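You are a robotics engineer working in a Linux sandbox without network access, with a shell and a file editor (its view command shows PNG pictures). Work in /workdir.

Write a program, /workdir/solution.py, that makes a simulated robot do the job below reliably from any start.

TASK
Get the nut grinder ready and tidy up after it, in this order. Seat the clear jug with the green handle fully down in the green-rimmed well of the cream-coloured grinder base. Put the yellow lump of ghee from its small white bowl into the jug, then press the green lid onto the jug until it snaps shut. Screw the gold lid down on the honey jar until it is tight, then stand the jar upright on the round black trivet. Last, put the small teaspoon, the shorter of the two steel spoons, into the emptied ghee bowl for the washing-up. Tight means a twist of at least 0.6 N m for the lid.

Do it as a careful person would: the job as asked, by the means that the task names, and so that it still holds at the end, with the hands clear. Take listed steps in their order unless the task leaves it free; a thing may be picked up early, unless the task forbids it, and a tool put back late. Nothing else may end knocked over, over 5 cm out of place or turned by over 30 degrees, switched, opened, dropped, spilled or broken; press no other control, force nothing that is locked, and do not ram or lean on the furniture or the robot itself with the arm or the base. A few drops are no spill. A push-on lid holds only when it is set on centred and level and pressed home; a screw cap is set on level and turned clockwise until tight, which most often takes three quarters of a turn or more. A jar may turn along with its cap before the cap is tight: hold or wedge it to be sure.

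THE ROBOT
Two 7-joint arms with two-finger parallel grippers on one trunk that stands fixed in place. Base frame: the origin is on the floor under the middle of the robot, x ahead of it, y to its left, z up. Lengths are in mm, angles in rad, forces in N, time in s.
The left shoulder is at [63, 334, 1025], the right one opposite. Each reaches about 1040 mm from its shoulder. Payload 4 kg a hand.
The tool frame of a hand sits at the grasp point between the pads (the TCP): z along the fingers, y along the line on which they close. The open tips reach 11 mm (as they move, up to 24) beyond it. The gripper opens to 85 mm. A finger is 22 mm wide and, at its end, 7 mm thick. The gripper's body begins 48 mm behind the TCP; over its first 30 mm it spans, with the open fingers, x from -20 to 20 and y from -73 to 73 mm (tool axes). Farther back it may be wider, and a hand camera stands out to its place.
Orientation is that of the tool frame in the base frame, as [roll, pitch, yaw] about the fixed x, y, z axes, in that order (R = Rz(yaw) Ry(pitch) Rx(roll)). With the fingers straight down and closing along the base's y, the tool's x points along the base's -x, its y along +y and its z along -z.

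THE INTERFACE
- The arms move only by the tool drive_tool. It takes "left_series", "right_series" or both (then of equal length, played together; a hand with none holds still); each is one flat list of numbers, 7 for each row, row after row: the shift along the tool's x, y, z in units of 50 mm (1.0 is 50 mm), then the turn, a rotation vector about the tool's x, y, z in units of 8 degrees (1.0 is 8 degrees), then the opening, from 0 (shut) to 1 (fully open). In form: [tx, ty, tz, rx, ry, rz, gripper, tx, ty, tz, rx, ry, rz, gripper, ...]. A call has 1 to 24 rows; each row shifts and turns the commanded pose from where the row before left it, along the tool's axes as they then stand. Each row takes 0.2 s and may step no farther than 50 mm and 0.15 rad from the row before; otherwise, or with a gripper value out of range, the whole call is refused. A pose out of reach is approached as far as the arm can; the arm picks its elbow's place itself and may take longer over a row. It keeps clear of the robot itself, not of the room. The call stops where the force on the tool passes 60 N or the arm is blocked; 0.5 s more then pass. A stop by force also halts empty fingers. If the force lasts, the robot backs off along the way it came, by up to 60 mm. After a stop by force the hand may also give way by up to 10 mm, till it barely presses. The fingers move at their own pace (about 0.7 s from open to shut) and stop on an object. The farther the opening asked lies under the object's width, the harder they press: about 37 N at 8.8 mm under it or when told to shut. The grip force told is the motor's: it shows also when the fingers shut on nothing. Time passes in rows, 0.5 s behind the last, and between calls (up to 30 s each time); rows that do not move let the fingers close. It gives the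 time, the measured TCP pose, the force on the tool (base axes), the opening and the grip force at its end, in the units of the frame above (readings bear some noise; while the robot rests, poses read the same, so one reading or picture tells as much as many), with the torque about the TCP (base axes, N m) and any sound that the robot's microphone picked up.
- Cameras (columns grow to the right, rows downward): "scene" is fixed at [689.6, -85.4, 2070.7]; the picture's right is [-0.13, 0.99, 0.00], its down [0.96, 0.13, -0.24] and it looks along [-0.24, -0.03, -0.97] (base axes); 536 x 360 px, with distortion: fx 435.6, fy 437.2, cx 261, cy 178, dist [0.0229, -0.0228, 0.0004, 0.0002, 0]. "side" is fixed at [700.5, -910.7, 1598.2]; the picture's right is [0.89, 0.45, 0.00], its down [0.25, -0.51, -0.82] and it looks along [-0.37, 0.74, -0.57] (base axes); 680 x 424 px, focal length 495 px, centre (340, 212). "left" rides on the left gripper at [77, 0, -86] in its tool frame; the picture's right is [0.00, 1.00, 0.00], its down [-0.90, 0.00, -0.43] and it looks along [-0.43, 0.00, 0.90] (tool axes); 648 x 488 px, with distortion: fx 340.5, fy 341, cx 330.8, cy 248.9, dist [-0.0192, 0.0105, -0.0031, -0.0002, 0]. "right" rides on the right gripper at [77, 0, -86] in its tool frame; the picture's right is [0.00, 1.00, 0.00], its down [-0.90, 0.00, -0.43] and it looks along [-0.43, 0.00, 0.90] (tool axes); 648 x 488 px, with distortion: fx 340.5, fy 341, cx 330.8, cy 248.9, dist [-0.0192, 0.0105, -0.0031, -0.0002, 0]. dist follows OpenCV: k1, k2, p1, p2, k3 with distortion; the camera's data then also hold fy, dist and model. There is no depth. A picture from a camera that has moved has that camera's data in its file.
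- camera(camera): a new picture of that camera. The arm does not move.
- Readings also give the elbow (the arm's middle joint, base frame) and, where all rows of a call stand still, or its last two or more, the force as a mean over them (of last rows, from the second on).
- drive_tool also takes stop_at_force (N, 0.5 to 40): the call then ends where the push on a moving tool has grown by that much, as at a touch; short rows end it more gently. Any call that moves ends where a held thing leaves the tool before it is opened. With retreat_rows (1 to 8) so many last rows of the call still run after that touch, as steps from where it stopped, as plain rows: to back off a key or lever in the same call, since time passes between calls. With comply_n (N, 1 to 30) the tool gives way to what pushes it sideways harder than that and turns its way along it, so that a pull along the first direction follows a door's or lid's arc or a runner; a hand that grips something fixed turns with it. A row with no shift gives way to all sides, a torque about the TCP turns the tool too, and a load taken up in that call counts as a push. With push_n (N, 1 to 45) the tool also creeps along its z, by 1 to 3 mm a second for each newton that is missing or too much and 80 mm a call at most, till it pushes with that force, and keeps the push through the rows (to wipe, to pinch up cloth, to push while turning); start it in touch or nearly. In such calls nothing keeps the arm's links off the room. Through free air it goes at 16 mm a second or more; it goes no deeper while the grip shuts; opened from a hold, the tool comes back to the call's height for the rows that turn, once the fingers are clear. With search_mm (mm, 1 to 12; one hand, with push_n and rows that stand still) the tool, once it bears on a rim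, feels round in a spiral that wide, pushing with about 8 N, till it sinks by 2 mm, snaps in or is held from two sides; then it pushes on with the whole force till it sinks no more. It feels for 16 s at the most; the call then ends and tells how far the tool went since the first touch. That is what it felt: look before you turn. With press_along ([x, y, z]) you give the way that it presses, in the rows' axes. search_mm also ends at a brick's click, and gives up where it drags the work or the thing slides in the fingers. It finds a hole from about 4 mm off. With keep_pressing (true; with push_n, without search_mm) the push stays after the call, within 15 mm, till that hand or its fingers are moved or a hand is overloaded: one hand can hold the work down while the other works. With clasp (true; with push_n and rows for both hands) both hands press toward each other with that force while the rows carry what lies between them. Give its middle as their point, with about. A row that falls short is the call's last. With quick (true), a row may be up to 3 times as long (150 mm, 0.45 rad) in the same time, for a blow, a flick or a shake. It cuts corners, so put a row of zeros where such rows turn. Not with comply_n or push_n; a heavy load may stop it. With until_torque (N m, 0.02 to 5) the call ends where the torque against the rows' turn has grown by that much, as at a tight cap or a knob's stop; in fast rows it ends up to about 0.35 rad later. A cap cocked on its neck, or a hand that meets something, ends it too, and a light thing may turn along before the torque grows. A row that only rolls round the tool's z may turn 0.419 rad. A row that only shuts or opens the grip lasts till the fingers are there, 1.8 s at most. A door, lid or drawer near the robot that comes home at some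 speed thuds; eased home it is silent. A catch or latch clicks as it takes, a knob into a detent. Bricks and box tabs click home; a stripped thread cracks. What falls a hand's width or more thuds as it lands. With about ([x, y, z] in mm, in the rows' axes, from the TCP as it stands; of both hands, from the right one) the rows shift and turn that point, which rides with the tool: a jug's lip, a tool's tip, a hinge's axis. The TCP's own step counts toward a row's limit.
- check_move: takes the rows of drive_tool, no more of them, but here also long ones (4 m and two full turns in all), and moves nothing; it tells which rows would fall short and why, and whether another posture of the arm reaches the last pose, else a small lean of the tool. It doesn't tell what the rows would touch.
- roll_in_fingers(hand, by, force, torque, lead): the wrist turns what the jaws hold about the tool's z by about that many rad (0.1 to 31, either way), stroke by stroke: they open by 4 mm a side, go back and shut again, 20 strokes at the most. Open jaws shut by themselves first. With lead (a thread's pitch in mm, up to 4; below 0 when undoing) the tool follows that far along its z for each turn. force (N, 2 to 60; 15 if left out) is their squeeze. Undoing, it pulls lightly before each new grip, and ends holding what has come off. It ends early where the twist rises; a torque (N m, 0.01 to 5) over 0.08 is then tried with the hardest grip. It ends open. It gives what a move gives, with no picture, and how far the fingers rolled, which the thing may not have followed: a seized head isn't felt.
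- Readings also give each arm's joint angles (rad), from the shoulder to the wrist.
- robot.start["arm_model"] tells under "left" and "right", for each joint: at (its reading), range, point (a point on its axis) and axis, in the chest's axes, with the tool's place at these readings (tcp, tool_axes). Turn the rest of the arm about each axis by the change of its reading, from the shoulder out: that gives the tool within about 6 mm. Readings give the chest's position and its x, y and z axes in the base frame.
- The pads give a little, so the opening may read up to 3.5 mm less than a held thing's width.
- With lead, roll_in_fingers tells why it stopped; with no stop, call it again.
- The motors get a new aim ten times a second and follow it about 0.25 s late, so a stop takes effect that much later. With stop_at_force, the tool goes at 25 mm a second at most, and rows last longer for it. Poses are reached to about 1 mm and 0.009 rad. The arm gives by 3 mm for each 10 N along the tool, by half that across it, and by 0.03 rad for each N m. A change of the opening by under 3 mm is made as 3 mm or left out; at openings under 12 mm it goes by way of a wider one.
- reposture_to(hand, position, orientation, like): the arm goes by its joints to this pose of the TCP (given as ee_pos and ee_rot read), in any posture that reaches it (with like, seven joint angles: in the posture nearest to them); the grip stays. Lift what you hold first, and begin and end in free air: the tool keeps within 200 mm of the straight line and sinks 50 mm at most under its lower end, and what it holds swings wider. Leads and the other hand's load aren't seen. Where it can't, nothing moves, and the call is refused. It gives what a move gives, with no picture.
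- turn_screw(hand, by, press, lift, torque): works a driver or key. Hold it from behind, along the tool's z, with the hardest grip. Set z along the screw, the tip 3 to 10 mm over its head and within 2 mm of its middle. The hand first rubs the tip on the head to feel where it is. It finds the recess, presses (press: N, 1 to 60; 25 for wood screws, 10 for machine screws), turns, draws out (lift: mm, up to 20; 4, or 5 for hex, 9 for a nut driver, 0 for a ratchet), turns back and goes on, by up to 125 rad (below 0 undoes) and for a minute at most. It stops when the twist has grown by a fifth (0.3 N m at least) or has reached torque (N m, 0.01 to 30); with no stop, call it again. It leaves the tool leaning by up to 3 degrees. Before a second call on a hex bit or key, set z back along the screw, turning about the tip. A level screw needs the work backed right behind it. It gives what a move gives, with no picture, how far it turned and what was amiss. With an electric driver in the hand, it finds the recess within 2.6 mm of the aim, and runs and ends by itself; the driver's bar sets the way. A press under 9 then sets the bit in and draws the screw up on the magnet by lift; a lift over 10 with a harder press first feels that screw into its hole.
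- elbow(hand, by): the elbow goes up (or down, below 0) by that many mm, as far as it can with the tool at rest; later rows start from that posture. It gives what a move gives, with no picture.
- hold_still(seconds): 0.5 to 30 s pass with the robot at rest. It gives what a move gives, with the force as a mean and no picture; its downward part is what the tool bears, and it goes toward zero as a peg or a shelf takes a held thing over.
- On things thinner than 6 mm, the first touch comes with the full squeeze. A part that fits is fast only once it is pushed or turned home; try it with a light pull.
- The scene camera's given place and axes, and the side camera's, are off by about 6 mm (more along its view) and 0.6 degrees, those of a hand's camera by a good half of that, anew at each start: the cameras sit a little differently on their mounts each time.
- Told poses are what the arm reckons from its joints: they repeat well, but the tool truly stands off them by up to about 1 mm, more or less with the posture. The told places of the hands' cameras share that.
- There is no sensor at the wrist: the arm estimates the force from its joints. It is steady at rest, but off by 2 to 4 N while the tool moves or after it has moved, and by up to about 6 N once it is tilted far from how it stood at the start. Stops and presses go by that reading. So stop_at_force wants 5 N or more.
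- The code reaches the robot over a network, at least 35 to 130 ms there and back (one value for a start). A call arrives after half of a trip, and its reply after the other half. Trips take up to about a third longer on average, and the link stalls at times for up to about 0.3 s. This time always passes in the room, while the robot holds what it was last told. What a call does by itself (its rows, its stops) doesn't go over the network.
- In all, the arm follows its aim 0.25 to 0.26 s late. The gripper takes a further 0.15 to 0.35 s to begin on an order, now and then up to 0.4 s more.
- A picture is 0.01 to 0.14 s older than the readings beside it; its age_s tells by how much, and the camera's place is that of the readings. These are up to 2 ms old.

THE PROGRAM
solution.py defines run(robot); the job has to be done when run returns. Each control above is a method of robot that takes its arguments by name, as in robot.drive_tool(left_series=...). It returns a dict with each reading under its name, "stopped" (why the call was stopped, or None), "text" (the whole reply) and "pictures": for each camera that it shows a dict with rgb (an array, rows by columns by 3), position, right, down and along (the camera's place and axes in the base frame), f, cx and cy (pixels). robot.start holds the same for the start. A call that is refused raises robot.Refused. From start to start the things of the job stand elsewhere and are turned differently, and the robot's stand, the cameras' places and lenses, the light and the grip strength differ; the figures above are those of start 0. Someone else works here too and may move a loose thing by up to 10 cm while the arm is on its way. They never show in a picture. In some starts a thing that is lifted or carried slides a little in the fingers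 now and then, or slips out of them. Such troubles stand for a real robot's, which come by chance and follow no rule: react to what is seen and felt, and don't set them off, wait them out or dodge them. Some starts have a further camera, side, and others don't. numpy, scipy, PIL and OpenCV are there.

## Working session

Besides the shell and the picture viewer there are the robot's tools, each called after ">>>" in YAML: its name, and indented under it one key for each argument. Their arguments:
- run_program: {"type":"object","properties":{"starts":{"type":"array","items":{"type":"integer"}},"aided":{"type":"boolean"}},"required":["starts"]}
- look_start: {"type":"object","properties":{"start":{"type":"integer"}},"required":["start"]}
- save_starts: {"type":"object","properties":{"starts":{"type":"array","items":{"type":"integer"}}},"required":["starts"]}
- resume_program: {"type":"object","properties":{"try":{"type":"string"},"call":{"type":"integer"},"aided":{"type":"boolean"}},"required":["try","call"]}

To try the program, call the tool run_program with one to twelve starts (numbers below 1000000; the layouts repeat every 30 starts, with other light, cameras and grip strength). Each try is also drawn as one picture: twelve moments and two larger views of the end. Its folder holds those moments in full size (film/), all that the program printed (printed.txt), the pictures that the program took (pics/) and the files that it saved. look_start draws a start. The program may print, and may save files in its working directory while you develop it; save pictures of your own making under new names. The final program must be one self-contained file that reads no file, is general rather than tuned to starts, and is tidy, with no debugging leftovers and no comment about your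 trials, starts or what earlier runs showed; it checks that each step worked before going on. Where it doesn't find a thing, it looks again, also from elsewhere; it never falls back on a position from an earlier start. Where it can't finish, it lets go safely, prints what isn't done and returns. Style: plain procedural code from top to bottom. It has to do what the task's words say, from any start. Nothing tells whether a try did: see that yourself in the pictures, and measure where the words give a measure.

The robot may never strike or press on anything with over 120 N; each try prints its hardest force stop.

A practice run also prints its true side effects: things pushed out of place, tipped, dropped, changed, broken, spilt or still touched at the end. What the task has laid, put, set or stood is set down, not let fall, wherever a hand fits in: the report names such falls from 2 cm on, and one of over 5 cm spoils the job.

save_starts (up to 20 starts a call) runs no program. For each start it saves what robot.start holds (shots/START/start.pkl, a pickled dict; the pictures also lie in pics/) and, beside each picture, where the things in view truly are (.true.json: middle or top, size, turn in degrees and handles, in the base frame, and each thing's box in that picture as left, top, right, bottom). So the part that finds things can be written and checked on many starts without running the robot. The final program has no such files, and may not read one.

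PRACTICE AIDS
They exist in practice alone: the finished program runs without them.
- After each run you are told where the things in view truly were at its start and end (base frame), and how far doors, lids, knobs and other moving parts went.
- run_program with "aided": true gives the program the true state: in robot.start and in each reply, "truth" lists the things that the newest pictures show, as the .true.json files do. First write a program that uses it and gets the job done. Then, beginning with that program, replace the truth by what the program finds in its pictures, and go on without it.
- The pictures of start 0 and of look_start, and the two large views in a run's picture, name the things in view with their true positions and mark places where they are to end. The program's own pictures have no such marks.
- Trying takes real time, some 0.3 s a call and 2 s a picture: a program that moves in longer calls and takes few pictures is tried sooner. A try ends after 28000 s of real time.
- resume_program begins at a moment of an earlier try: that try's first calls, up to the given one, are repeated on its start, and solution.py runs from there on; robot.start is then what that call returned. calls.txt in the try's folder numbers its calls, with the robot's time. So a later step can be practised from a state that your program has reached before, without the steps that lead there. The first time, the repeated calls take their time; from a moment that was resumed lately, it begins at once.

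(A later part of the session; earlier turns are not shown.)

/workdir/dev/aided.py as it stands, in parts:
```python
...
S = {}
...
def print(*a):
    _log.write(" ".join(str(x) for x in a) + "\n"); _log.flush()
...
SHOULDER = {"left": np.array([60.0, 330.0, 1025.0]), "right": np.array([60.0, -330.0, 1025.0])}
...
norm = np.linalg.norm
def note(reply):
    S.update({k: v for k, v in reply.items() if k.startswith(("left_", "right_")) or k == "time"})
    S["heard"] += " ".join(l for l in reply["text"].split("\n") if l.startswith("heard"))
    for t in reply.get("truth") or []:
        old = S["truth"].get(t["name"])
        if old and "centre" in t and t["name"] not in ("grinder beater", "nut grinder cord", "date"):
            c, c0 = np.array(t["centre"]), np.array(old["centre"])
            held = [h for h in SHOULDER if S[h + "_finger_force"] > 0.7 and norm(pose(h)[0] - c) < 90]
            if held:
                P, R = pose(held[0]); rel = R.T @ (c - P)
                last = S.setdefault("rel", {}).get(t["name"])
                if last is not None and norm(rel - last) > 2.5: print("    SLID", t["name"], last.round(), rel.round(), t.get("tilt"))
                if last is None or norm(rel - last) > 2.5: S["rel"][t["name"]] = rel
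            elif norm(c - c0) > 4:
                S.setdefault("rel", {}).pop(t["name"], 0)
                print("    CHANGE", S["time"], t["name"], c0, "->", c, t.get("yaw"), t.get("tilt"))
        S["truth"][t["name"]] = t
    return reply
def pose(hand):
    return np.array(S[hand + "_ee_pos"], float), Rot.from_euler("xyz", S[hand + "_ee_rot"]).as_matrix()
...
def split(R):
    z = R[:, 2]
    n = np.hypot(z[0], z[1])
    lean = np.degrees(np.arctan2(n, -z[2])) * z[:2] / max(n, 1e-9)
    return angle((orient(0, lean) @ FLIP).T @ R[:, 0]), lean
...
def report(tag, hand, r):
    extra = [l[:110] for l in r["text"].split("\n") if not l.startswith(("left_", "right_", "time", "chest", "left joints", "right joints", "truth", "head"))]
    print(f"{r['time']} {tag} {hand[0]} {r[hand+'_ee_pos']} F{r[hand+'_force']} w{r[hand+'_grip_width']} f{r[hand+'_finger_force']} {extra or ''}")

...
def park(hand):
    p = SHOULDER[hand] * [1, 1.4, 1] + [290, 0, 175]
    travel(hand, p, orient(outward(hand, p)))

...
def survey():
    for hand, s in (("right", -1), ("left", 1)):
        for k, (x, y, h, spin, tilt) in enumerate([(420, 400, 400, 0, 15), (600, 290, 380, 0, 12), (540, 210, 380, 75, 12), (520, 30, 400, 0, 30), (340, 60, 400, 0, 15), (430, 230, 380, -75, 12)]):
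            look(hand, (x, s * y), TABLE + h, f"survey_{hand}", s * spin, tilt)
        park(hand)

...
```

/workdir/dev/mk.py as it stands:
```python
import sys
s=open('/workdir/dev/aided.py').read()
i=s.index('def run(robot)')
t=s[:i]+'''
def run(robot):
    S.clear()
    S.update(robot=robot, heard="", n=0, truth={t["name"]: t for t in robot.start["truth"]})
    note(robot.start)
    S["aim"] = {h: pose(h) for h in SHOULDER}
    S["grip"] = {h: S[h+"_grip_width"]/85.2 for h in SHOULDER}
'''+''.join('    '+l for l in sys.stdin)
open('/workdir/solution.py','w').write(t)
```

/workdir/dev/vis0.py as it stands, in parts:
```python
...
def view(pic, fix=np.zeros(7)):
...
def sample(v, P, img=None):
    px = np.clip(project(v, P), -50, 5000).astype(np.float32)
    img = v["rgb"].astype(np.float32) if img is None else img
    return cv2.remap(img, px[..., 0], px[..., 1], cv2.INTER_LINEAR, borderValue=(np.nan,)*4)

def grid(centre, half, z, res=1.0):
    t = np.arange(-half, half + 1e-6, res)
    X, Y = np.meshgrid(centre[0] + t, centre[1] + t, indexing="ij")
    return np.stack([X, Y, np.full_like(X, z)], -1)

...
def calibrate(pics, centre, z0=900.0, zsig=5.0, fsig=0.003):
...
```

```bash
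cd /workdir; c() { sed 's/\. / /g;s/\.\]/]/g;s/  */ /g;s/array//g;s/np.float64//g' | cut -c1-125; }; sed -n '/^lean/,$p' runs/019_start105/log.txt | head -9 | c; echo; sed -n '/===== close_jug/,/===== close_jar/p' runs/019_start104/log.txt | tail -n +9 | c; echo;  sed -n '/===== close_jug/,/===== close_jar/p' runs/019_start117/log.txt | tail -n +9 | head -24 | c; echo; grep -B4 -A2 "CHANGE 356.6" runs/019_start111/log.txt | c;  for s in 105 109 110; do grep -m1 -B3 -A1 "CHANGE" runs/019_start$s/log.txt | c; done
```

```text
lean 35
406.4 move r [578.9, -175.1, 1164.0] F[-0.5, 0.3, -0.2] w6.0 f27.4 
407.5 move SHORT [ 71 -449 -2] [ 0.23 0.77 -2.31] r [575.5, -156.3, 1163.2] F[0.2, -0.2, 0.1] w6.0 f27.0 ['right hand out of 
409.6 move SHORT [ 36 -500 121] [ 0.19 0.74 -2.13] r [587.4, -142.4, 1145.5] F[-1.0, 1.3, 1.1] w6.0 f27.6 ['right hand out of
412.9 move SHORT [ 43 -479 159] [ 0.19 0.74 -2 ] r [593.5, -121.9, 1133.5] F[-0.9, 0.0, 0.0] w6.0 f27.5 ['right hand out of r
434.9 move SHORT [ 105 -435 157] [ 0.27 0.68 -1.65] r [656.2, -77.9, 1099.9] F[0.1, -0.1, 0.2] w6.0 f26.9 ['right hand out of
 {'name': 'teaspoon', 'centre': [663.0, -78.0, 1082.0], 'size': [140.0, 29.0, 14.0], 'yaw': 131.0, 'tilt': 13, 'foot_top_z': 
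 CHANGE 436.4 teaspoon [ 663 -78 1082] -> [665 -96 917] 156.0 15
436.4 grip 25 r [656.3, -77.9, 1100.1] F[0.0, -0.1, 0.6] w24.8 f0.1 ['heard: thud']

137.1 grip 0 r [569.7, 30.6, 938.8] F[-0.8, -0.6, 2.8] w32.3 f40.7 
138.7 move r [569.7, 30.4, 968.7] F[-0.6, -0.6, 0.2] w32.3 f40.5 
140.7 move r [569.8, 29.9, 1142.5] F[0.8, 1.0, -0.8] w32.3 f40.4 
143.0 move r [430.6, -90.8, 1138.0] F[0.1, 1.3, 1.2] w32.3 f41.2 
 lid (([431., -91]), 88.0, (1118.0)) 0 (([430.62838816, -90.20184051]), 164.0, (1029.0))
144.0 move r [430.8, -89.9, 1128.3] F[-0.6, -0.2, 1.2] w32.3 f40.9 
145.7 move r [430.9, -89.5, 1122.6] F[0.5, 0.1, 3.7] w32.3 f40.6 ['stopped in row 6 (right hand): the force on the tool chang
146.4 move r [431.0, -89.5, 1122.3] F[0.6, 0.2, 6.6] w32.3 f41.1 
147.2 move r [431.3, -89.7, 1122.1] F[0.3, -0.1, 9.7] w32.3 f41.3 
147.9 move SHORT [ 1 -0 5] [0.01 0 0 ] r [431.5, -89.8, 1121.7] F[0.5, -0.5, 11.3] w32.3 f41.2 
148.6 move SHORT [1 0 5] [ 0.02 0 -0 ] r [431.5, -89.2, 1119.8] F[0.4, -0.6, 11.0] w32.3 f41.1 
149.4 move SHORT [ 2 -0 6] [ 0.02 -0 -0 ] r [432.0, -90.0, 1118.6] F[1.5, -0.5, 11.9] w32.3 f40.6 
150.2 move SHORT [ 2 -1 7] [ 0.02 -0 -0 ] r [432.4, -90.2, 1117.8] F[1.5, -1.6, 14.3] w32.3 f40.9 
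150.9 move SHORT [ 2 -1 9] [ 0.01 -0.01 -0 ] r [432.3, -90.2, 1117.7] F[2.1, -1.7, 16.7] w32.3 f40.8 
151.7 move SHORT [ 2 -0 11] [ 0 -0.01 -0 ] r [432.1, -89.7, 1117.2] F[2.6, 0.0, 17.8] w32.3 f40.2 
152.4 move SHORT [ 2 -0 13] [ 0 -0.02 -0 ] r [432.0, -89.7, 1117.2] F[0.7, 0.0, 21.2] w32.3 f41.0 
154.3 grip 55 r [432.0, -89.8, 1116.7] F[-0.5, -0.2, 1.6] w54.8 f0.1 
155.2 move r [430.5, -90.0, 1165.1] F[-1.5, 0.6, 1.1] w54.8 f0.0 
156.5 move r [394.6, -114.1, 1182.3] F[-0.4, 0.4, 2.2] w54.8 f0.0 
 lid (([431., -89]), 88.0, (1097.0)) 
159.3 move r [349.8, -462.4, 1199.8] F[0.2, 0.1, 2.0] w54.8 f0.1 
===== close_jar

140.7 grip 0 r [569.6, -20.0, 937.4] F[0.4, -0.4, 1.0] w33.4 f44.5 
142.1 move r [569.9, -19.6, 966.9] F[-0.4, -0.4, -1.3] w33.4 f44.8 
144.4 move r [569.0, -20.1, 1142.3] F[-0.6, -0.8, -1.1] w32.3 f45.0 
146.6 move r [430.8, -139.9, 1137.2] F[1.4, -0.1, -0.3] w32.3 f44.7 
 lid (([ 430., -138]), 84.0, (1117.0)) 9 (([ 430.73333109, -139.82342851]), 165.0, (1029.0))
 SLID grinder lid [ 0 0 19] [ 0 -2 21] 8
147.7 move r [431.7, -141.7, 1131.6] F[-0.9, 1.0, 5.3] w32.3 f44.4 
 CHANGE 148.9 ghee lump [ 433 -140 1017] -> [ 435 -132 1014] None None
148.9 move r [432.6, -142.2, 1131.9] F[1.8, -0.9, 1.2] w32.3 f44.8 ['stopped in row 3 (right hand): the force on the tool cha
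 CHANGE 149.7 ghee lump [ 435 -132 1014] -> [ 449 -108 1005] None None
149.7 move r [431.8, -141.6, 1131.8] F[0.4, -1.0, 6.4] w32.3 f44.7 
150.5 move r [431.8, -141.6, 1131.6] F[0.8, -0.4, 8.3] w32.3 f44.8 
151.3 move SHORT [ 0 -0 5] [-0.01 -0.02 -0 ] r [431.8, -141.9, 1131.1] F[-0.2, -0.5, 11.0] w32.3 f44.9 
152.1 move SHORT [0 0 6] [-0.02 -0.02 -0 ] r [431.8, -141.5, 1130.4] F[0.5, 0.3, 13.6] w32.7 f44.7 
152.8 move SHORT [ 1 -0 7] [-0.02 -0.02 -0 ] r [432.1, -141.9, 1129.0] F[-0.2, 0.7, 13.9] w31.9 f44.1 
153.6 move SHORT [1 0 7] [-0.02 -0.02 -0 ] r [432.1, -141.2, 1127.2] F[-0.7, 0.0, 14.8] w32.3 f45.0 
154.4 move SHORT [ 1 -0 7] [-0.02 -0.01 -0 ] r [432.6, -141.7, 1124.7] F[-1.0, -1.3, 13.0] w32.3 f44.8 
 SLID grinder lid [ 0 -2 21] [ 0 -0 19] 2
155.2 move SHORT [0 0 7] [-0.02 -0.02 -0 ] r [431.7, -141.2, 1122.7] F[0.0, -1.2, 14.8] w32.3 f45.2 
156.0 move SHORT [-0 1 8] [-0.01 -0.02 -0 ] r [431.4, -140.3, 1121.9] F[-0.3, -0.3, 16.1] w32.3 f44.8 
 CHANGE 157.8 grinder lid [ 431 -140 1103] -> [ 429 -140 1094] 84.0 0
157.8 grip 55 r [431.2, -140.4, 1122.1] F[-0.4, -0.4, 1.2] w54.7 f0.0 
158.8 move r [431.3, -141.7, 1173.0] F[0.2, -2.2, -1.2] w54.7 f0.1 
160.0 move r [393.0, -159.4, 1181.8] F[0.8, -1.2, -0.7] w54.7 f0.0 

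346.3 move r [539.2, -145.6, 1143.5] F[-1.6, -0.4, -0.3] w85.1 f0.1 
347.8 grip 28 r [539.9, -145.4, 1142.9] F[-0.9, -0.4, 0.6] w28.4 f0.0 
351.8 move r [580.0, -124.8, 1165.0] F[-0.5, -0.8, -1.3] w28.4 f0.1 
353.3 move r [580.2, -125.0, 986.4] F[-0.5, -0.3, -2.0] w28.4 f0.1 
 CHANGE 356.6 teaspoon [ 580 -130 907] -> [589 -45 907] 89.0 0
356.6 move r [580.4, -124.9, 925.3] F[-0.2, -0.3, -0.3] w28.4 f0.1 
358.0 grip 0 r [580.3, -124.9, 925.3] F[-0.2, -0.5, -0.3] w0.0 f34.7 
59.5 move r [476.9, -348.3, 1165.2] F[1.2, -1.0, 1.1] w85.2 f0.1 
60.6 move r [476.2, -348.3, 1114.1] F[-0.7, -0.6, 0.9] w85.2 f0.1 
63.4 grip 32 r [476.3, -349.0, 1113.2] F[-0.5, -0.4, 1.2] w31.5 f0.2 
 CHANGE 65.2 grinder jug [ 520 -328 955] -> [ 551 -382 955] 84.0 0
65.2 move r [489.7, -403.3, 1053.8] F[-0.8, 0.1, 1.9] w31.5 f0.0 
55.4 move r [527.2, -303.8, 1165.5] F[-0.7, -0.2, -1.5] w85.1 f0.0 
56.4 move r [527.2, -303.1, 1113.4] F[-2.1, 0.4, -0.5] w85.1 f0.0 
58.0 grip 32 r [527.5, -302.4, 1112.8] F[-1.8, 0.5, -0.9] w32.3 f0.0 
 CHANGE 59.6 grinder jug [ 570 -278 955] -> [ 575 -341 955] 91.0 0
59.6 move r [554.1, -358.2, 1053.1] F[-0.3, -0.3, -1.2] w32.3 f0.1 
51.9 move r [435.7, -403.3, 1165.2] F[0.3, 2.3, 0.7] w85.1 f0.0 
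52.9 move r [435.3, -403.5, 1112.8] F[-0.3, 0.3, 1.1] w85.1 f0.0 
54.3 grip 32 r [434.7, -403.2, 1112.5] F[-0.4, 0.7, 0.5] w31.7 f0.1 
 CHANGE 56.8 grinder jug [ 500 -412 955] -> [ 582 -368 955] 0.0 0
56.8 move r [419.3, -428.1, 1053.4] F[-1.5, 1.3, 1.5] w31.7 f0.1 
```

```bash
cd /workdir; sed -n '/===== put_spoon/,$p' runs/019_start105/log.txt | sed -n '8,18p' | cut -c1-260; grep -c snap runs/019_*/log.txt | tr '\n' ' '; python - <<'E'
import pickle,glob,numpy as np
for s in (105,107):
  p=pickle.load(open(glob.glob(f'/workdir/runs/019_start{s}/*spoon_up.pkl')[0],'rb')); print(p['pose'][0],p['pose'][1].round(2).tolist())
st=pickle.load(open('/workdir/shots/0/start.pkl','rb'))
for j in st['arm_model']['right']['joints'] if isinstance(st['arm_model']['right'],dict) and 'joints' in st['arm_model']['right'] else [st['arm_model']['right']]: print(j)
E
```

```text
389.5 move r [538.7, -191.3, 1165.0] F[-0.2, 0.4, 1.5] w85.2 f0.1 
390.3 move r [538.1, -192.6, 1142.9] F[0.7, 0.3, 0.1] w85.2 f0.1 
392.2 grip 28 r [538.1, -192.6, 1143.4] F[0.8, 0.0, -0.2] w28.5 f0.0 
396.2 move r [579.7, -175.7, 1164.6] F[-1.2, -0.6, 0.2] w28.5 f0.1 
397.8 move r [579.8, -174.9, 985.1] F[0.0, 0.1, 1.3] w28.5 f0.1 
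401.1 move r [580.3, -175.6, 925.3] F[0.1, 0.2, 1.2] w28.5 f0.0 
402.5 grip 0 r [580.3, -175.7, 925.5] F[0.1, 0.1, 1.4] w6.0 f27.6 
    SLID pulse key [-36.  61.  -5.] [-35.  61.  25.] None
404.0 move r [579.8, -175.1, 955.6] F[0.5, 0.8, -0.2] w6.0 f27.2 
lean 35
406.4 move r [578.9, -175.1, 1164.0] F[-0.5, 0.3, -0.2] w6.0 f27.4 
runs/019_start102/log.txt:2 runs/019_start104/log.txt:0 runs/019_start105/log.txt:0 runs/019_start107/log.txt:2 runs/019_start108/log.txt:0 runs/019_start109/log.txt:2 runs/019_start110/log.txt:2 runs/019_start111/log.txt:2 runs/019_start112/log.txt:2 runs/019_start117/log.txt:0 runs/019_start119/log.txt:2 runs/019_start125/log.txt:2 [ 579.8 -175.1  955.6] [[-0.0, -1.0, -0.0], [-1.0, 0.0, 0.0], [0.0, 0.0, -1.0]]
[ 580.2 -174.9  955.6] [[-0.0, -1.0, -0.0], [-1.0, 0.0, 0.0], [-0.0, 0.0, -1.0]]
{'at': [-0.4763, 0.09372, 0.48764, 1.27165, -0.04573, 1.78669, -2.19004], 'range': [[-3.05433, 3.05433], [-2.19911, 2.19911], [-3.05433, 3.05433], [0.03491, 2.53073], [-3.05433, 3.05433], [-2.04204, 2.04204], [-3.05433, 3.05433]], 'point': [[60.0, -330.0, -128.4], [57.5, -334.8, 0.0], [72.1, -349.5, 209.5], [94.9, -354.9, 418.6], [218.1, -517.1, 463.0], [278.2, -601.3, 485.7], [278.5, -601.2, 318.3]], 'axis': [[0.0, 0.0, 1.0], [0.4585, 0.8887, 0.0], [-0.0832, 0.0429, -0.9956], [0.8197, 0.5712, -0.0439], [-0.5661, 0.796, -0.2144], [0.8148, 0.5797, 0.0008], [-0.0007, -0.0003, 1.0]], 'slides': [False, False, False, False, False, False, False], 'tcp': [278.6, -601.2, 176.2], 'tool_axes': [[-1.0, 0.0009, -0.0007], [0.0009, 1.0, 0.0003], [0.0007, 0.0003, -1.0]]}
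```

```bash
cd /workdir; sed -n '/^lean/,$p' runs/019_start105/log.txt | sed -n '3,4p' | cut -c100-300;  sed -n '/^lean/,$p' runs/019_start107/log.txt | sed -n '2,4p' | cut -c1-150; cat > /tmp/j.py <<'E'
import re,glob
E
grep -n "" runs/019_start105/calls.txt | grep " 40[46]\.[0-9] s"; grep -h "^lean" runs/019_*/log.txt | tr '\n' ' '; sed -n '/===== close_jug/,/===== close_jar/p' runs/019_start105/log.txt | tail -8 | cut -c1-110
```

```text
] w6.0 f27.0 ['right hand out of reach, approached as far as the arm can: row 2 (row 2: joint 1, 6 at its end (1 is at the sh']
] w6.0 f27.6 ['right hand out of reach, approached as far as the arm can: row 2 (row 2: joint 1, 6 at its end (1 is at the sh']
    SLID teaspoon [ 5. -0. 18.] [ 8. -0. 19.] 4
355.6 move r [579.9, -174.0, 1164.6] F[0.1, 0.9, 0.5] w5.9 f35.6 
360.9 move r [504.7, 292.0, 1164.3] F[-0.5, 3.3, -0.2] w5.9 f36.0 
287:287 404.0 s drive_tool
288:288 404.2 s camera
289:289 406.4 s drive_tool
lean 37 lean 39 lean 35 lean 35 lean 35 lean 44 lean 35 lean 39 lean 35 lean 35 lean 35 lean 35 193.2 move SHORT [0. 1. 6.] [-0.01 -0.01 -0.  ] r [431.5, -139.8, 1115.4] F[-2.6, 1.1, 11.5] w33.2 f28.6 
194.0 move SHORT [0. 1. 7.] [-0.01 -0.01  0.  ] r [431.4, -139.8, 1114.5] F[-2.6, 1.5, 11.8] w33.2 f29.2 
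196.3 grip 55 r [431.4, -139.7, 1115.0] F[-0.6, 1.3, 0.6] w54.8 f0.0 
197.4 move r [431.9, -140.0, 1168.3] F[0.1, 0.9, 0.8] w54.8 f0.1 
198.9 move r [391.5, -160.1, 1183.3] F[0.2, 0.0, 0.0] w54.8 f0.0 
  lid (array([ 430., -140.]), 88.0, np.float64(1094.0)) 
201.7 move r [349.8, -462.1, 1200.3] F[0.1, 0.5, 0.4] w54.8 f0.0 
===== close_jar
```

```bash
cd /workdir; python - <<'E'
s=open('dev/aided.py').read()
a=s.index('    for t in reply.get("truth") or []:'); b=s.index('    return reply\ndef pose')
s=s[:a]+'''    for t in reply.get("truth") or []:
        old = S["truth"].get(t["name"])
        if old and "centre" in t and t["name"] not in ("grinder beater", "nut grinder cord", "date"):
            c, c0 = np.array(t["centre"]), np.array(old["centre"])
            held = [h for h in SHOULDER if S[h + "_finger_force"] > 0.7 and norm(pose(h)[0] - c) < 120]
            if not held and norm(c - c0) > 4:
                print("    CHANGE", S["time"], t["name"], c0, "->", c, t.get("yaw"), t.get("tilt"))
        S["truth"][t["name"]] = t
'''+s[b:]
s=s.replace('''f{r[hand+'_finger_force']} {extra or ''}")''','''f{r[hand+'_finger_force']} J{np.round(r[hand+'_joint angles'],1).tolist()} {extra or ''}")''')
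open('dev/aided.py','w').write(s)
E
python dev/mk.py <<'E'
S["robot"]=robot
for h in SHOULDER: print(h,S[h+"_joint angles"],S[h+"_elbow"])
park("left")
survey()
E
```

```text
(no output)
```

>>> run_program:
  starts: [105]
  aided: true

```text
start 105: the program ran to its end; ended at 51 s after 29 calls; force stops 0; side effects: none; picture: runs/020_start105/film.png
truly, at the start (base frame, mm): grinder jug middle [520.0, -328.0, 955.0], turned 90.0 degrees; grinder well top [430.0, -140.0, 973.0], turned 90.0 degrees; ghee lump middle [534.0, 335.0, 919.0]; honey jar middle [301.0, 163.0, 948.0], turned 33.0 degrees; trivet middle [359.0, 340.0, 909.0], turned 13.0 degrees; teaspoon middle [580.0, -180.0, 907.0], turned 90.0 degrees; ghee bowl middle [535.0, 335.0, 925.0], turned 90.0 degrees; nut grinder plug middle [337.0, -330.0, 978.0], turned 90.0 degrees; nut grinder middle [443.0, -140.0, 944.0], turned 90.0 degrees; lid middle [410.0, 160.0, 907.0], turned 90.0 degrees; nut grinder cord middle [372.0, -278.0, 910.0]; pulse key middle [519.0, -140.0, 931.0], slid to -0.0 (shut 0.0, open 2.0); pumpkin seed bowl middle [540.0, 219.0, 925.0], turned 90.0 degrees; cashew bowl middle [596.0, 118.0, 925.0], turned 90.0 degrees; grinder beater middle [520.0, -348.0, 916.0], turned to 0.0 degrees (shut 0.0, open 360.0); date middle [624.0, 229.0, 947.0], turned 87.0 degrees
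truly, at the end (base frame, mm): grinder jug middle [520.0, -328.0, 955.0], turned 90.0 degrees; grinder well top [430.0, -140.0, 973.0], turned 90.0 degrees; ghee lump middle [534.0, 335.0, 919.0]; honey jar middle [301.0, 163.0, 948.0], turned 33.0 degrees; trivet middle [359.0, 340.0, 909.0], turned 13.0 degrees; teaspoon middle [580.0, -180.0, 907.0], turned 90.0 degrees; ghee bowl middle [535.0, 335.0, 925.0], turned 90.0 degrees; nut grinder plug middle [337.0, -330.0, 978.0], turned 90.0 degrees; side plate middle [430.0, -550.0, 910.0], turned 90.0 degrees; nut grinder cord middle [372.0, -278.0, 910.0]; grinder beater middle [520.0, -348.0, 916.0], turned to 0.0 degrees (shut 0.0, open 360.0); wooden spatula middle [590.0, 545.0, 906.0], turned 178.0 degrees; cardamom bowl middle [636.0, 392.0, 925.0], turned 90.0 degrees; pumpkin seed bowl middle [540.0, 219.0, 925.0], turned 90.0 degrees; date middle [607.0, 263.0, 941.0], turned 90.0 degrees; date middle [629.0, 297.0, 937.0], turned 35.0 degrees
truly, parts that move: pulse key slides from 0 (shut) to 2 (open) mm: -0 at the start, -0 to -0 on the way, -0 at the end; grinder beater turns from 0 (shut) to 360 (open) degrees: 0 at the start, 0 to 0 on the way, 0 at the end
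```

```bash
cd /workdir; cat $(ls -d runs/* | tail -1)/log.txt | sed 's/ F\[[^J]*J/ J/' | cut -c1-110
```

```text
left [0.571, 0.133, -0.047, 1.218, 0.005, 1.791, 2.525] [110.0, 305.0, 1442.0]
right [0.557, 0.03, 0.031, 1.332, -0.002, 1.78, 2.616] [73.9, -328.0, 1445.0]
6.5 move l [350.6, 462.6, 1201.2] J[-0.0, 0.0, 0.4, 1.3, -0.0, 1.8, 0.0] 
13.0 move r [368.4, -390.5, 1196.9] J[0.0, -0.2, 0.2, 1.6, 0.0, 1.5, -0.0] 
15.6 move r [541.8, -295.8, 1180.6] J[0.1, 0.3, 0.1, 1.1, -0.0, 1.5, 0.0] 
19.0 move r [521.1, -138.6, 1191.0] J[0.5, 0.3, 0.2, 1.0, -0.0, 1.6, -1.4] 
22.9 move r [499.9, -42.7, 1186.0] J[0.5, 0.1, -0.1, 1.4, 0.0, 1.1, -0.0] 
24.9 move r [302.4, -96.9, 1196.4] J[0.5, -0.1, -0.2, 1.5, -0.0, 1.5, 0.0] 
28.0 move r [448.6, -301.2, 1191.3] J[0.3, 0.0, 0.3, 1.4, -0.1, 1.5, 1.6] 
32.3 move r [350.0, -461.3, 1200.6] J[0.1, 0.0, 0.5, 1.4, -0.0, 1.8, 0.0] 
33.8 move l [368.9, 390.8, 1197.7] J[0.2, -0.2, 0.3, 1.6, 0.1, 1.5, -0.1] 
35.6 move l [543.5, 293.3, 1180.9] J[0.2, 0.3, 0.2, 1.1, -0.1, 1.5, 0.1] 
38.2 move l [519.9, 139.0, 1191.8] J[0.6, 0.3, 0.3, 1.1, -0.1, 1.6, -1.4] 
42.0 move l [500.2, 42.7, 1187.7] J[0.6, 0.1, 0.0, 1.4, -0.0, 1.1, 0.0] 
43.8 move l [301.7, 96.5, 1197.1] J[0.6, -0.1, -0.1, 1.5, -0.0, 1.5, 0.0] 
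46.5 move l [447.7, 303.6, 1191.6] J[0.5, 0.0, 0.5, 1.4, -0.1, 1.5, 1.6] 
50.6 move l [349.5, 461.6, 1200.2] J[0.2, 0.0, 0.7, 1.4, -0.0, 1.8, 0.0] 
```

```bash
cd /workdir; cat > dev/data.py <<'E'
import glob,pickle,os,numpy as np
RUNS=sorted(glob.glob('/workdir/runs/019_*'))
def pics(run,tag):
    return [pickle.load(open(f,'rb')) for f in sorted(glob.glob(f'{run}/[0-9][0-9][0-9]_{tag}.pkl'))]
def tru(p,name):
    t=p['truth'][name]; c=np.array(t.get('centre',t.get('top')),float)
    if name=='grinder jug':
        a=np.radians(t['yaw']); c[:2]-=22.5*np.array([np.cos(a),np.sin(a)])
    return c
E
cat > /tmp/c.py <<'E'
import sys; sys.path.insert(0,'/workdir/dev')
from vis0 import *; from data import *
import io,contextlib
C={}
for run in RUNS:
    for h,s in (('right',-1),('left',1)):
        P=pics(run,'survey_'+h)
        b=io.StringIO()
        with contextlib.redirect_stdout(b): x=calibrate(P,(480,s*200),fsig=1e-5)
        C[run,h]=x
        print(run[-3:],h[0],b.getvalue().split('\n')[1].split('[')[0],x[[0,1,2,7]].round(1),(x[3:6]*1000).round(1))
pickle.dump(C,open('/workdir/dev/cals.pkl','wb'))
E
time python /tmp/c.py
cat > /tmp/s.py <<'E'
import sys; sys.path.insert(0,'/workdir/dev')
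from vis0 import *; from data import *
def col(p,c,z,r0,r1):
    v=view(p); G=grid(c,r1,z,2); d=np.linalg.norm(G[...,:2]-c[:2],axis=-1)
    return np.nanmedian(sample(v,G)[(d>=r0)&(d<=r1)],0)
def f(c): return "%3d %5.2f %5.2f"%(c[1],np.log(c[0]/c[1]),np.log(c[2]/c[1]))
print("     granite(R)     | glid           | gold           | granite(L)     | ghee           | bowl           | trivet")
for run in RUNS:
    a=pics(run,'glid')[0]; b=pics(run,'lid')[0]; g=pics(run,'ghee')[0]; t=pics(run,'trivet')[0]
    print(run[-3:],f(col(a,tru(a,'grinder lid'),900,75,90)),'|',f(col(a,tru(a,'grinder lid'),910,25,60)),'|',f(col(b,tru(b,'lid'),914,0,26)),'|',f(col(t,tru(t,'trivet'),900,90,110)),'|',f(col(g,tru(g,'ghee lump'),925,0,20)),'|',f(col(g,tru(g,'ghee bowl'),945,42,52)),'|',f(col(t,tru(t,'trivet'),918,73,78)))
E
python /tmp/s.py
```

```text
102 r  -0.0000e+00  6.0830e-01] [ 1.2 -0.1  3.1  0.6] [-2.3  5.2  3. ]
102 l  -0.0000e+00  3.8418e+00] [ 0.   0.3 -1.2  2.8] [-0.1 -2.7 -3.2]
104 r   0.0000e+00  8.6920e-01] [-3.2  0.6 -1.5  0.6] [0.2 1.9 1.7]
104 l   0.0000e+00  2.2826e+00] [1.7 0.1 3.4 0.8] [ 0.5  3.2 -5.5]
105 r  -0.0000e+00 -2.5270e+00] [-1.1 -2.7 -3.9 -2.5] [-7.2  0.   3.7]
105 l  -0.0000e+00  3.6090e+00] [-0.9 -2.2 -2.6  1.6] [ 1.2 -0.6 -4.3]
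107 r   0.0000e+00 -8.2760e-01] [-0.8 -1.1  0.2 -0.9] [-0.3 -2.   5.7]
107 l  -0.0000e+00  1.6324e+00] [-1.5  0.1  0.9 -0.9] [-8.2  0.9  3. ]
108 r   0.0000e+00 -2.8955e+00] [ 2.1 -1.4  2.5 -3. ] [0.6 0.2 3.4]
108 l  -0.0000e+00  1.7040e+00] [ 1.1  0.3 -1.9  0.8] [-0.1  2.  -0.1]
109 r   0.0000e+00 -7.0860e-01] [-1.4  2.3 -2.8 -0.5] [-0.9  5.2  0.6]
109 l   0.0000e+00  1.3898e+00] [-2.9  0.1  2.1  1.3] [-2.1 -4.   1.1]
110 r  -0.0000e+00 -4.8154e+00] [-1.9 -1.6  0.8 -4.8] [ 3.2 -2.8  5.7]
110 l   0.0000e+00 -2.9990e-01] [-0.4 -1.4  3.  -3.2] [ 1.8 -3.8 -0.9]
111 r  -0.0000e+00 -2.4378e+00] [ 2.  -0.3 -3.2 -2.9] [-4.7 -4.3 -0.3]
111 l  -0.0000e+00  4.9742e+00] [-1.   1.  -5.2  1.1] [ 5.6  4.5 -6.3]
112 r 308 0.2 0.21  [ 0.2  0.1 -0.9 -1.7] [ 4.9 -5.2  3.5]
112 l 307 0.4 0.22  [ 2.2  1.  -1.3  0.2] [ 3.6 -3.8 -5.3]
117 r   0.0000e+00 -1.4068e+00] [ 1.5 -1.8  3.1 -1.5] [-2.4 -0.7  9.5]
117 l   0.0000e+00  1.6740e+00] [-1.7 -1.3  1.   0.5] [ 1.  -2.  -0.1]
119 r   0.0000e+00 -1.4516e+00] [ 2.9 -0.5  5.2 -1.3] [-5.7 -2.7  4.9]
119 l  -0.0000e+00 -3.6720e-01] [-2.2 -0.4 -4.2 -1.5] [-1.6 -6.1  2.5]
125 r  -0.0000e+00 -1.8180e-01] [ 0.7  2.6 -0.4  0.1] [-1.3 -5.4  2. ]
125 l   0.0000e+00  5.1991e+00] [-0.2  0.5  4.7  1.7] [ 3.6 -0.5 -3.4]
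     granite(R)     | glid           | gold           | granite(L)     | ghee           | bowl           | trivet
102  49  0.24 -0.21 | 172 -0.03 -0.27 | 146  0.26 -0.88 |  44  0.21 -0.17 | 224  0.10 -0.61 | 218  0.03 -0.08 |  80  0.04 -0.06
104  45  0.28 -0.21 | 160 -0.00 -0.28 | 118  0.29 -0.89 |  54  0.25 -0.13 | 190  0.18 -0.68 | 197  0.06 -0.06 |  76  0.11 -0.05
105  38  0.24 -0.20 | 143 -0.05 -0.27 | 133  0.25 -0.87 |  32  0.26 -0.17 | 140  0.17 -0.69 | 144  0.04 -0.03 |  55  0.08 -0.03
107  45  0.25 -0.24 | 163 -0.02 -0.28 | 150  0.27 -0.87 |  48  0.22 -0.14 | 240  0.06 -0.56 | 227  0.06 -0.09 |  73  0.07 -0.03
108  42  0.30 -0.27 | 153  0.01 -0.33 | 135  0.29 -0.93 |  43  0.25 -0.21 | 221  0.07 -0.55 | 212  0.05 -0.16 |  75  0.09 -0.11
109  42  0.25 -0.20 | 146 -0.02 -0.28 | 140  0.27 -0.87 |  53  0.19 -0.10 | 228  0.08 -0.55 | 221  0.02 -0.07 |  75  0.04 -0.01
110  41  0.27 -0.24 | 154 -0.01 -0.30 | 147  0.27 -0.90 |  51  0.24 -0.19 | 246  0.03 -0.53 | 232  0.08 -0.12 |  87  0.11 -0.10
111  49  0.26 -0.24 | 173 -0.01 -0.28 | 150  0.26 -0.88 |  58  0.23 -0.15 | 224  0.12 -0.61 | 228  0.06 -0.07 |  87  0.10 -0.05
112  55  0.23 -0.24 | 192 -0.04 -0.29 | 172  0.24 -0.87 |  65  0.22 -0.19 | 248  0.02 -0.59 | 253  0.00 -0.08 |  96  0.07 -0.07
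117  44  0.25 -0.23 | 156 -0.01 -0.29 | 135  0.27 -0.89 |  50  0.14 -0.10 | 201  0.11 -0.66 | 208 -0.02 -0.03 |  74 -0.00 -0.01
119  38  0.30 -0.32 | 144  0.00 -0.36 | 141  0.29 -0.94 |  52  0.23 -0.16 | 239  0.06 -0.56 | 227  0.04 -0.09 |  87  0.06 -0.04
125  56  0.22 -0.25 | 187 -0.04 -0.32 | 156  0.25 -0.92 |  51  0.27 -0.22 | 240  0.06 -0.54 | 224  0.12 -0.18 |  86  0.14 -0.13
real	0m35.507s
user	0m34.057s
sys	0m2.441s
```

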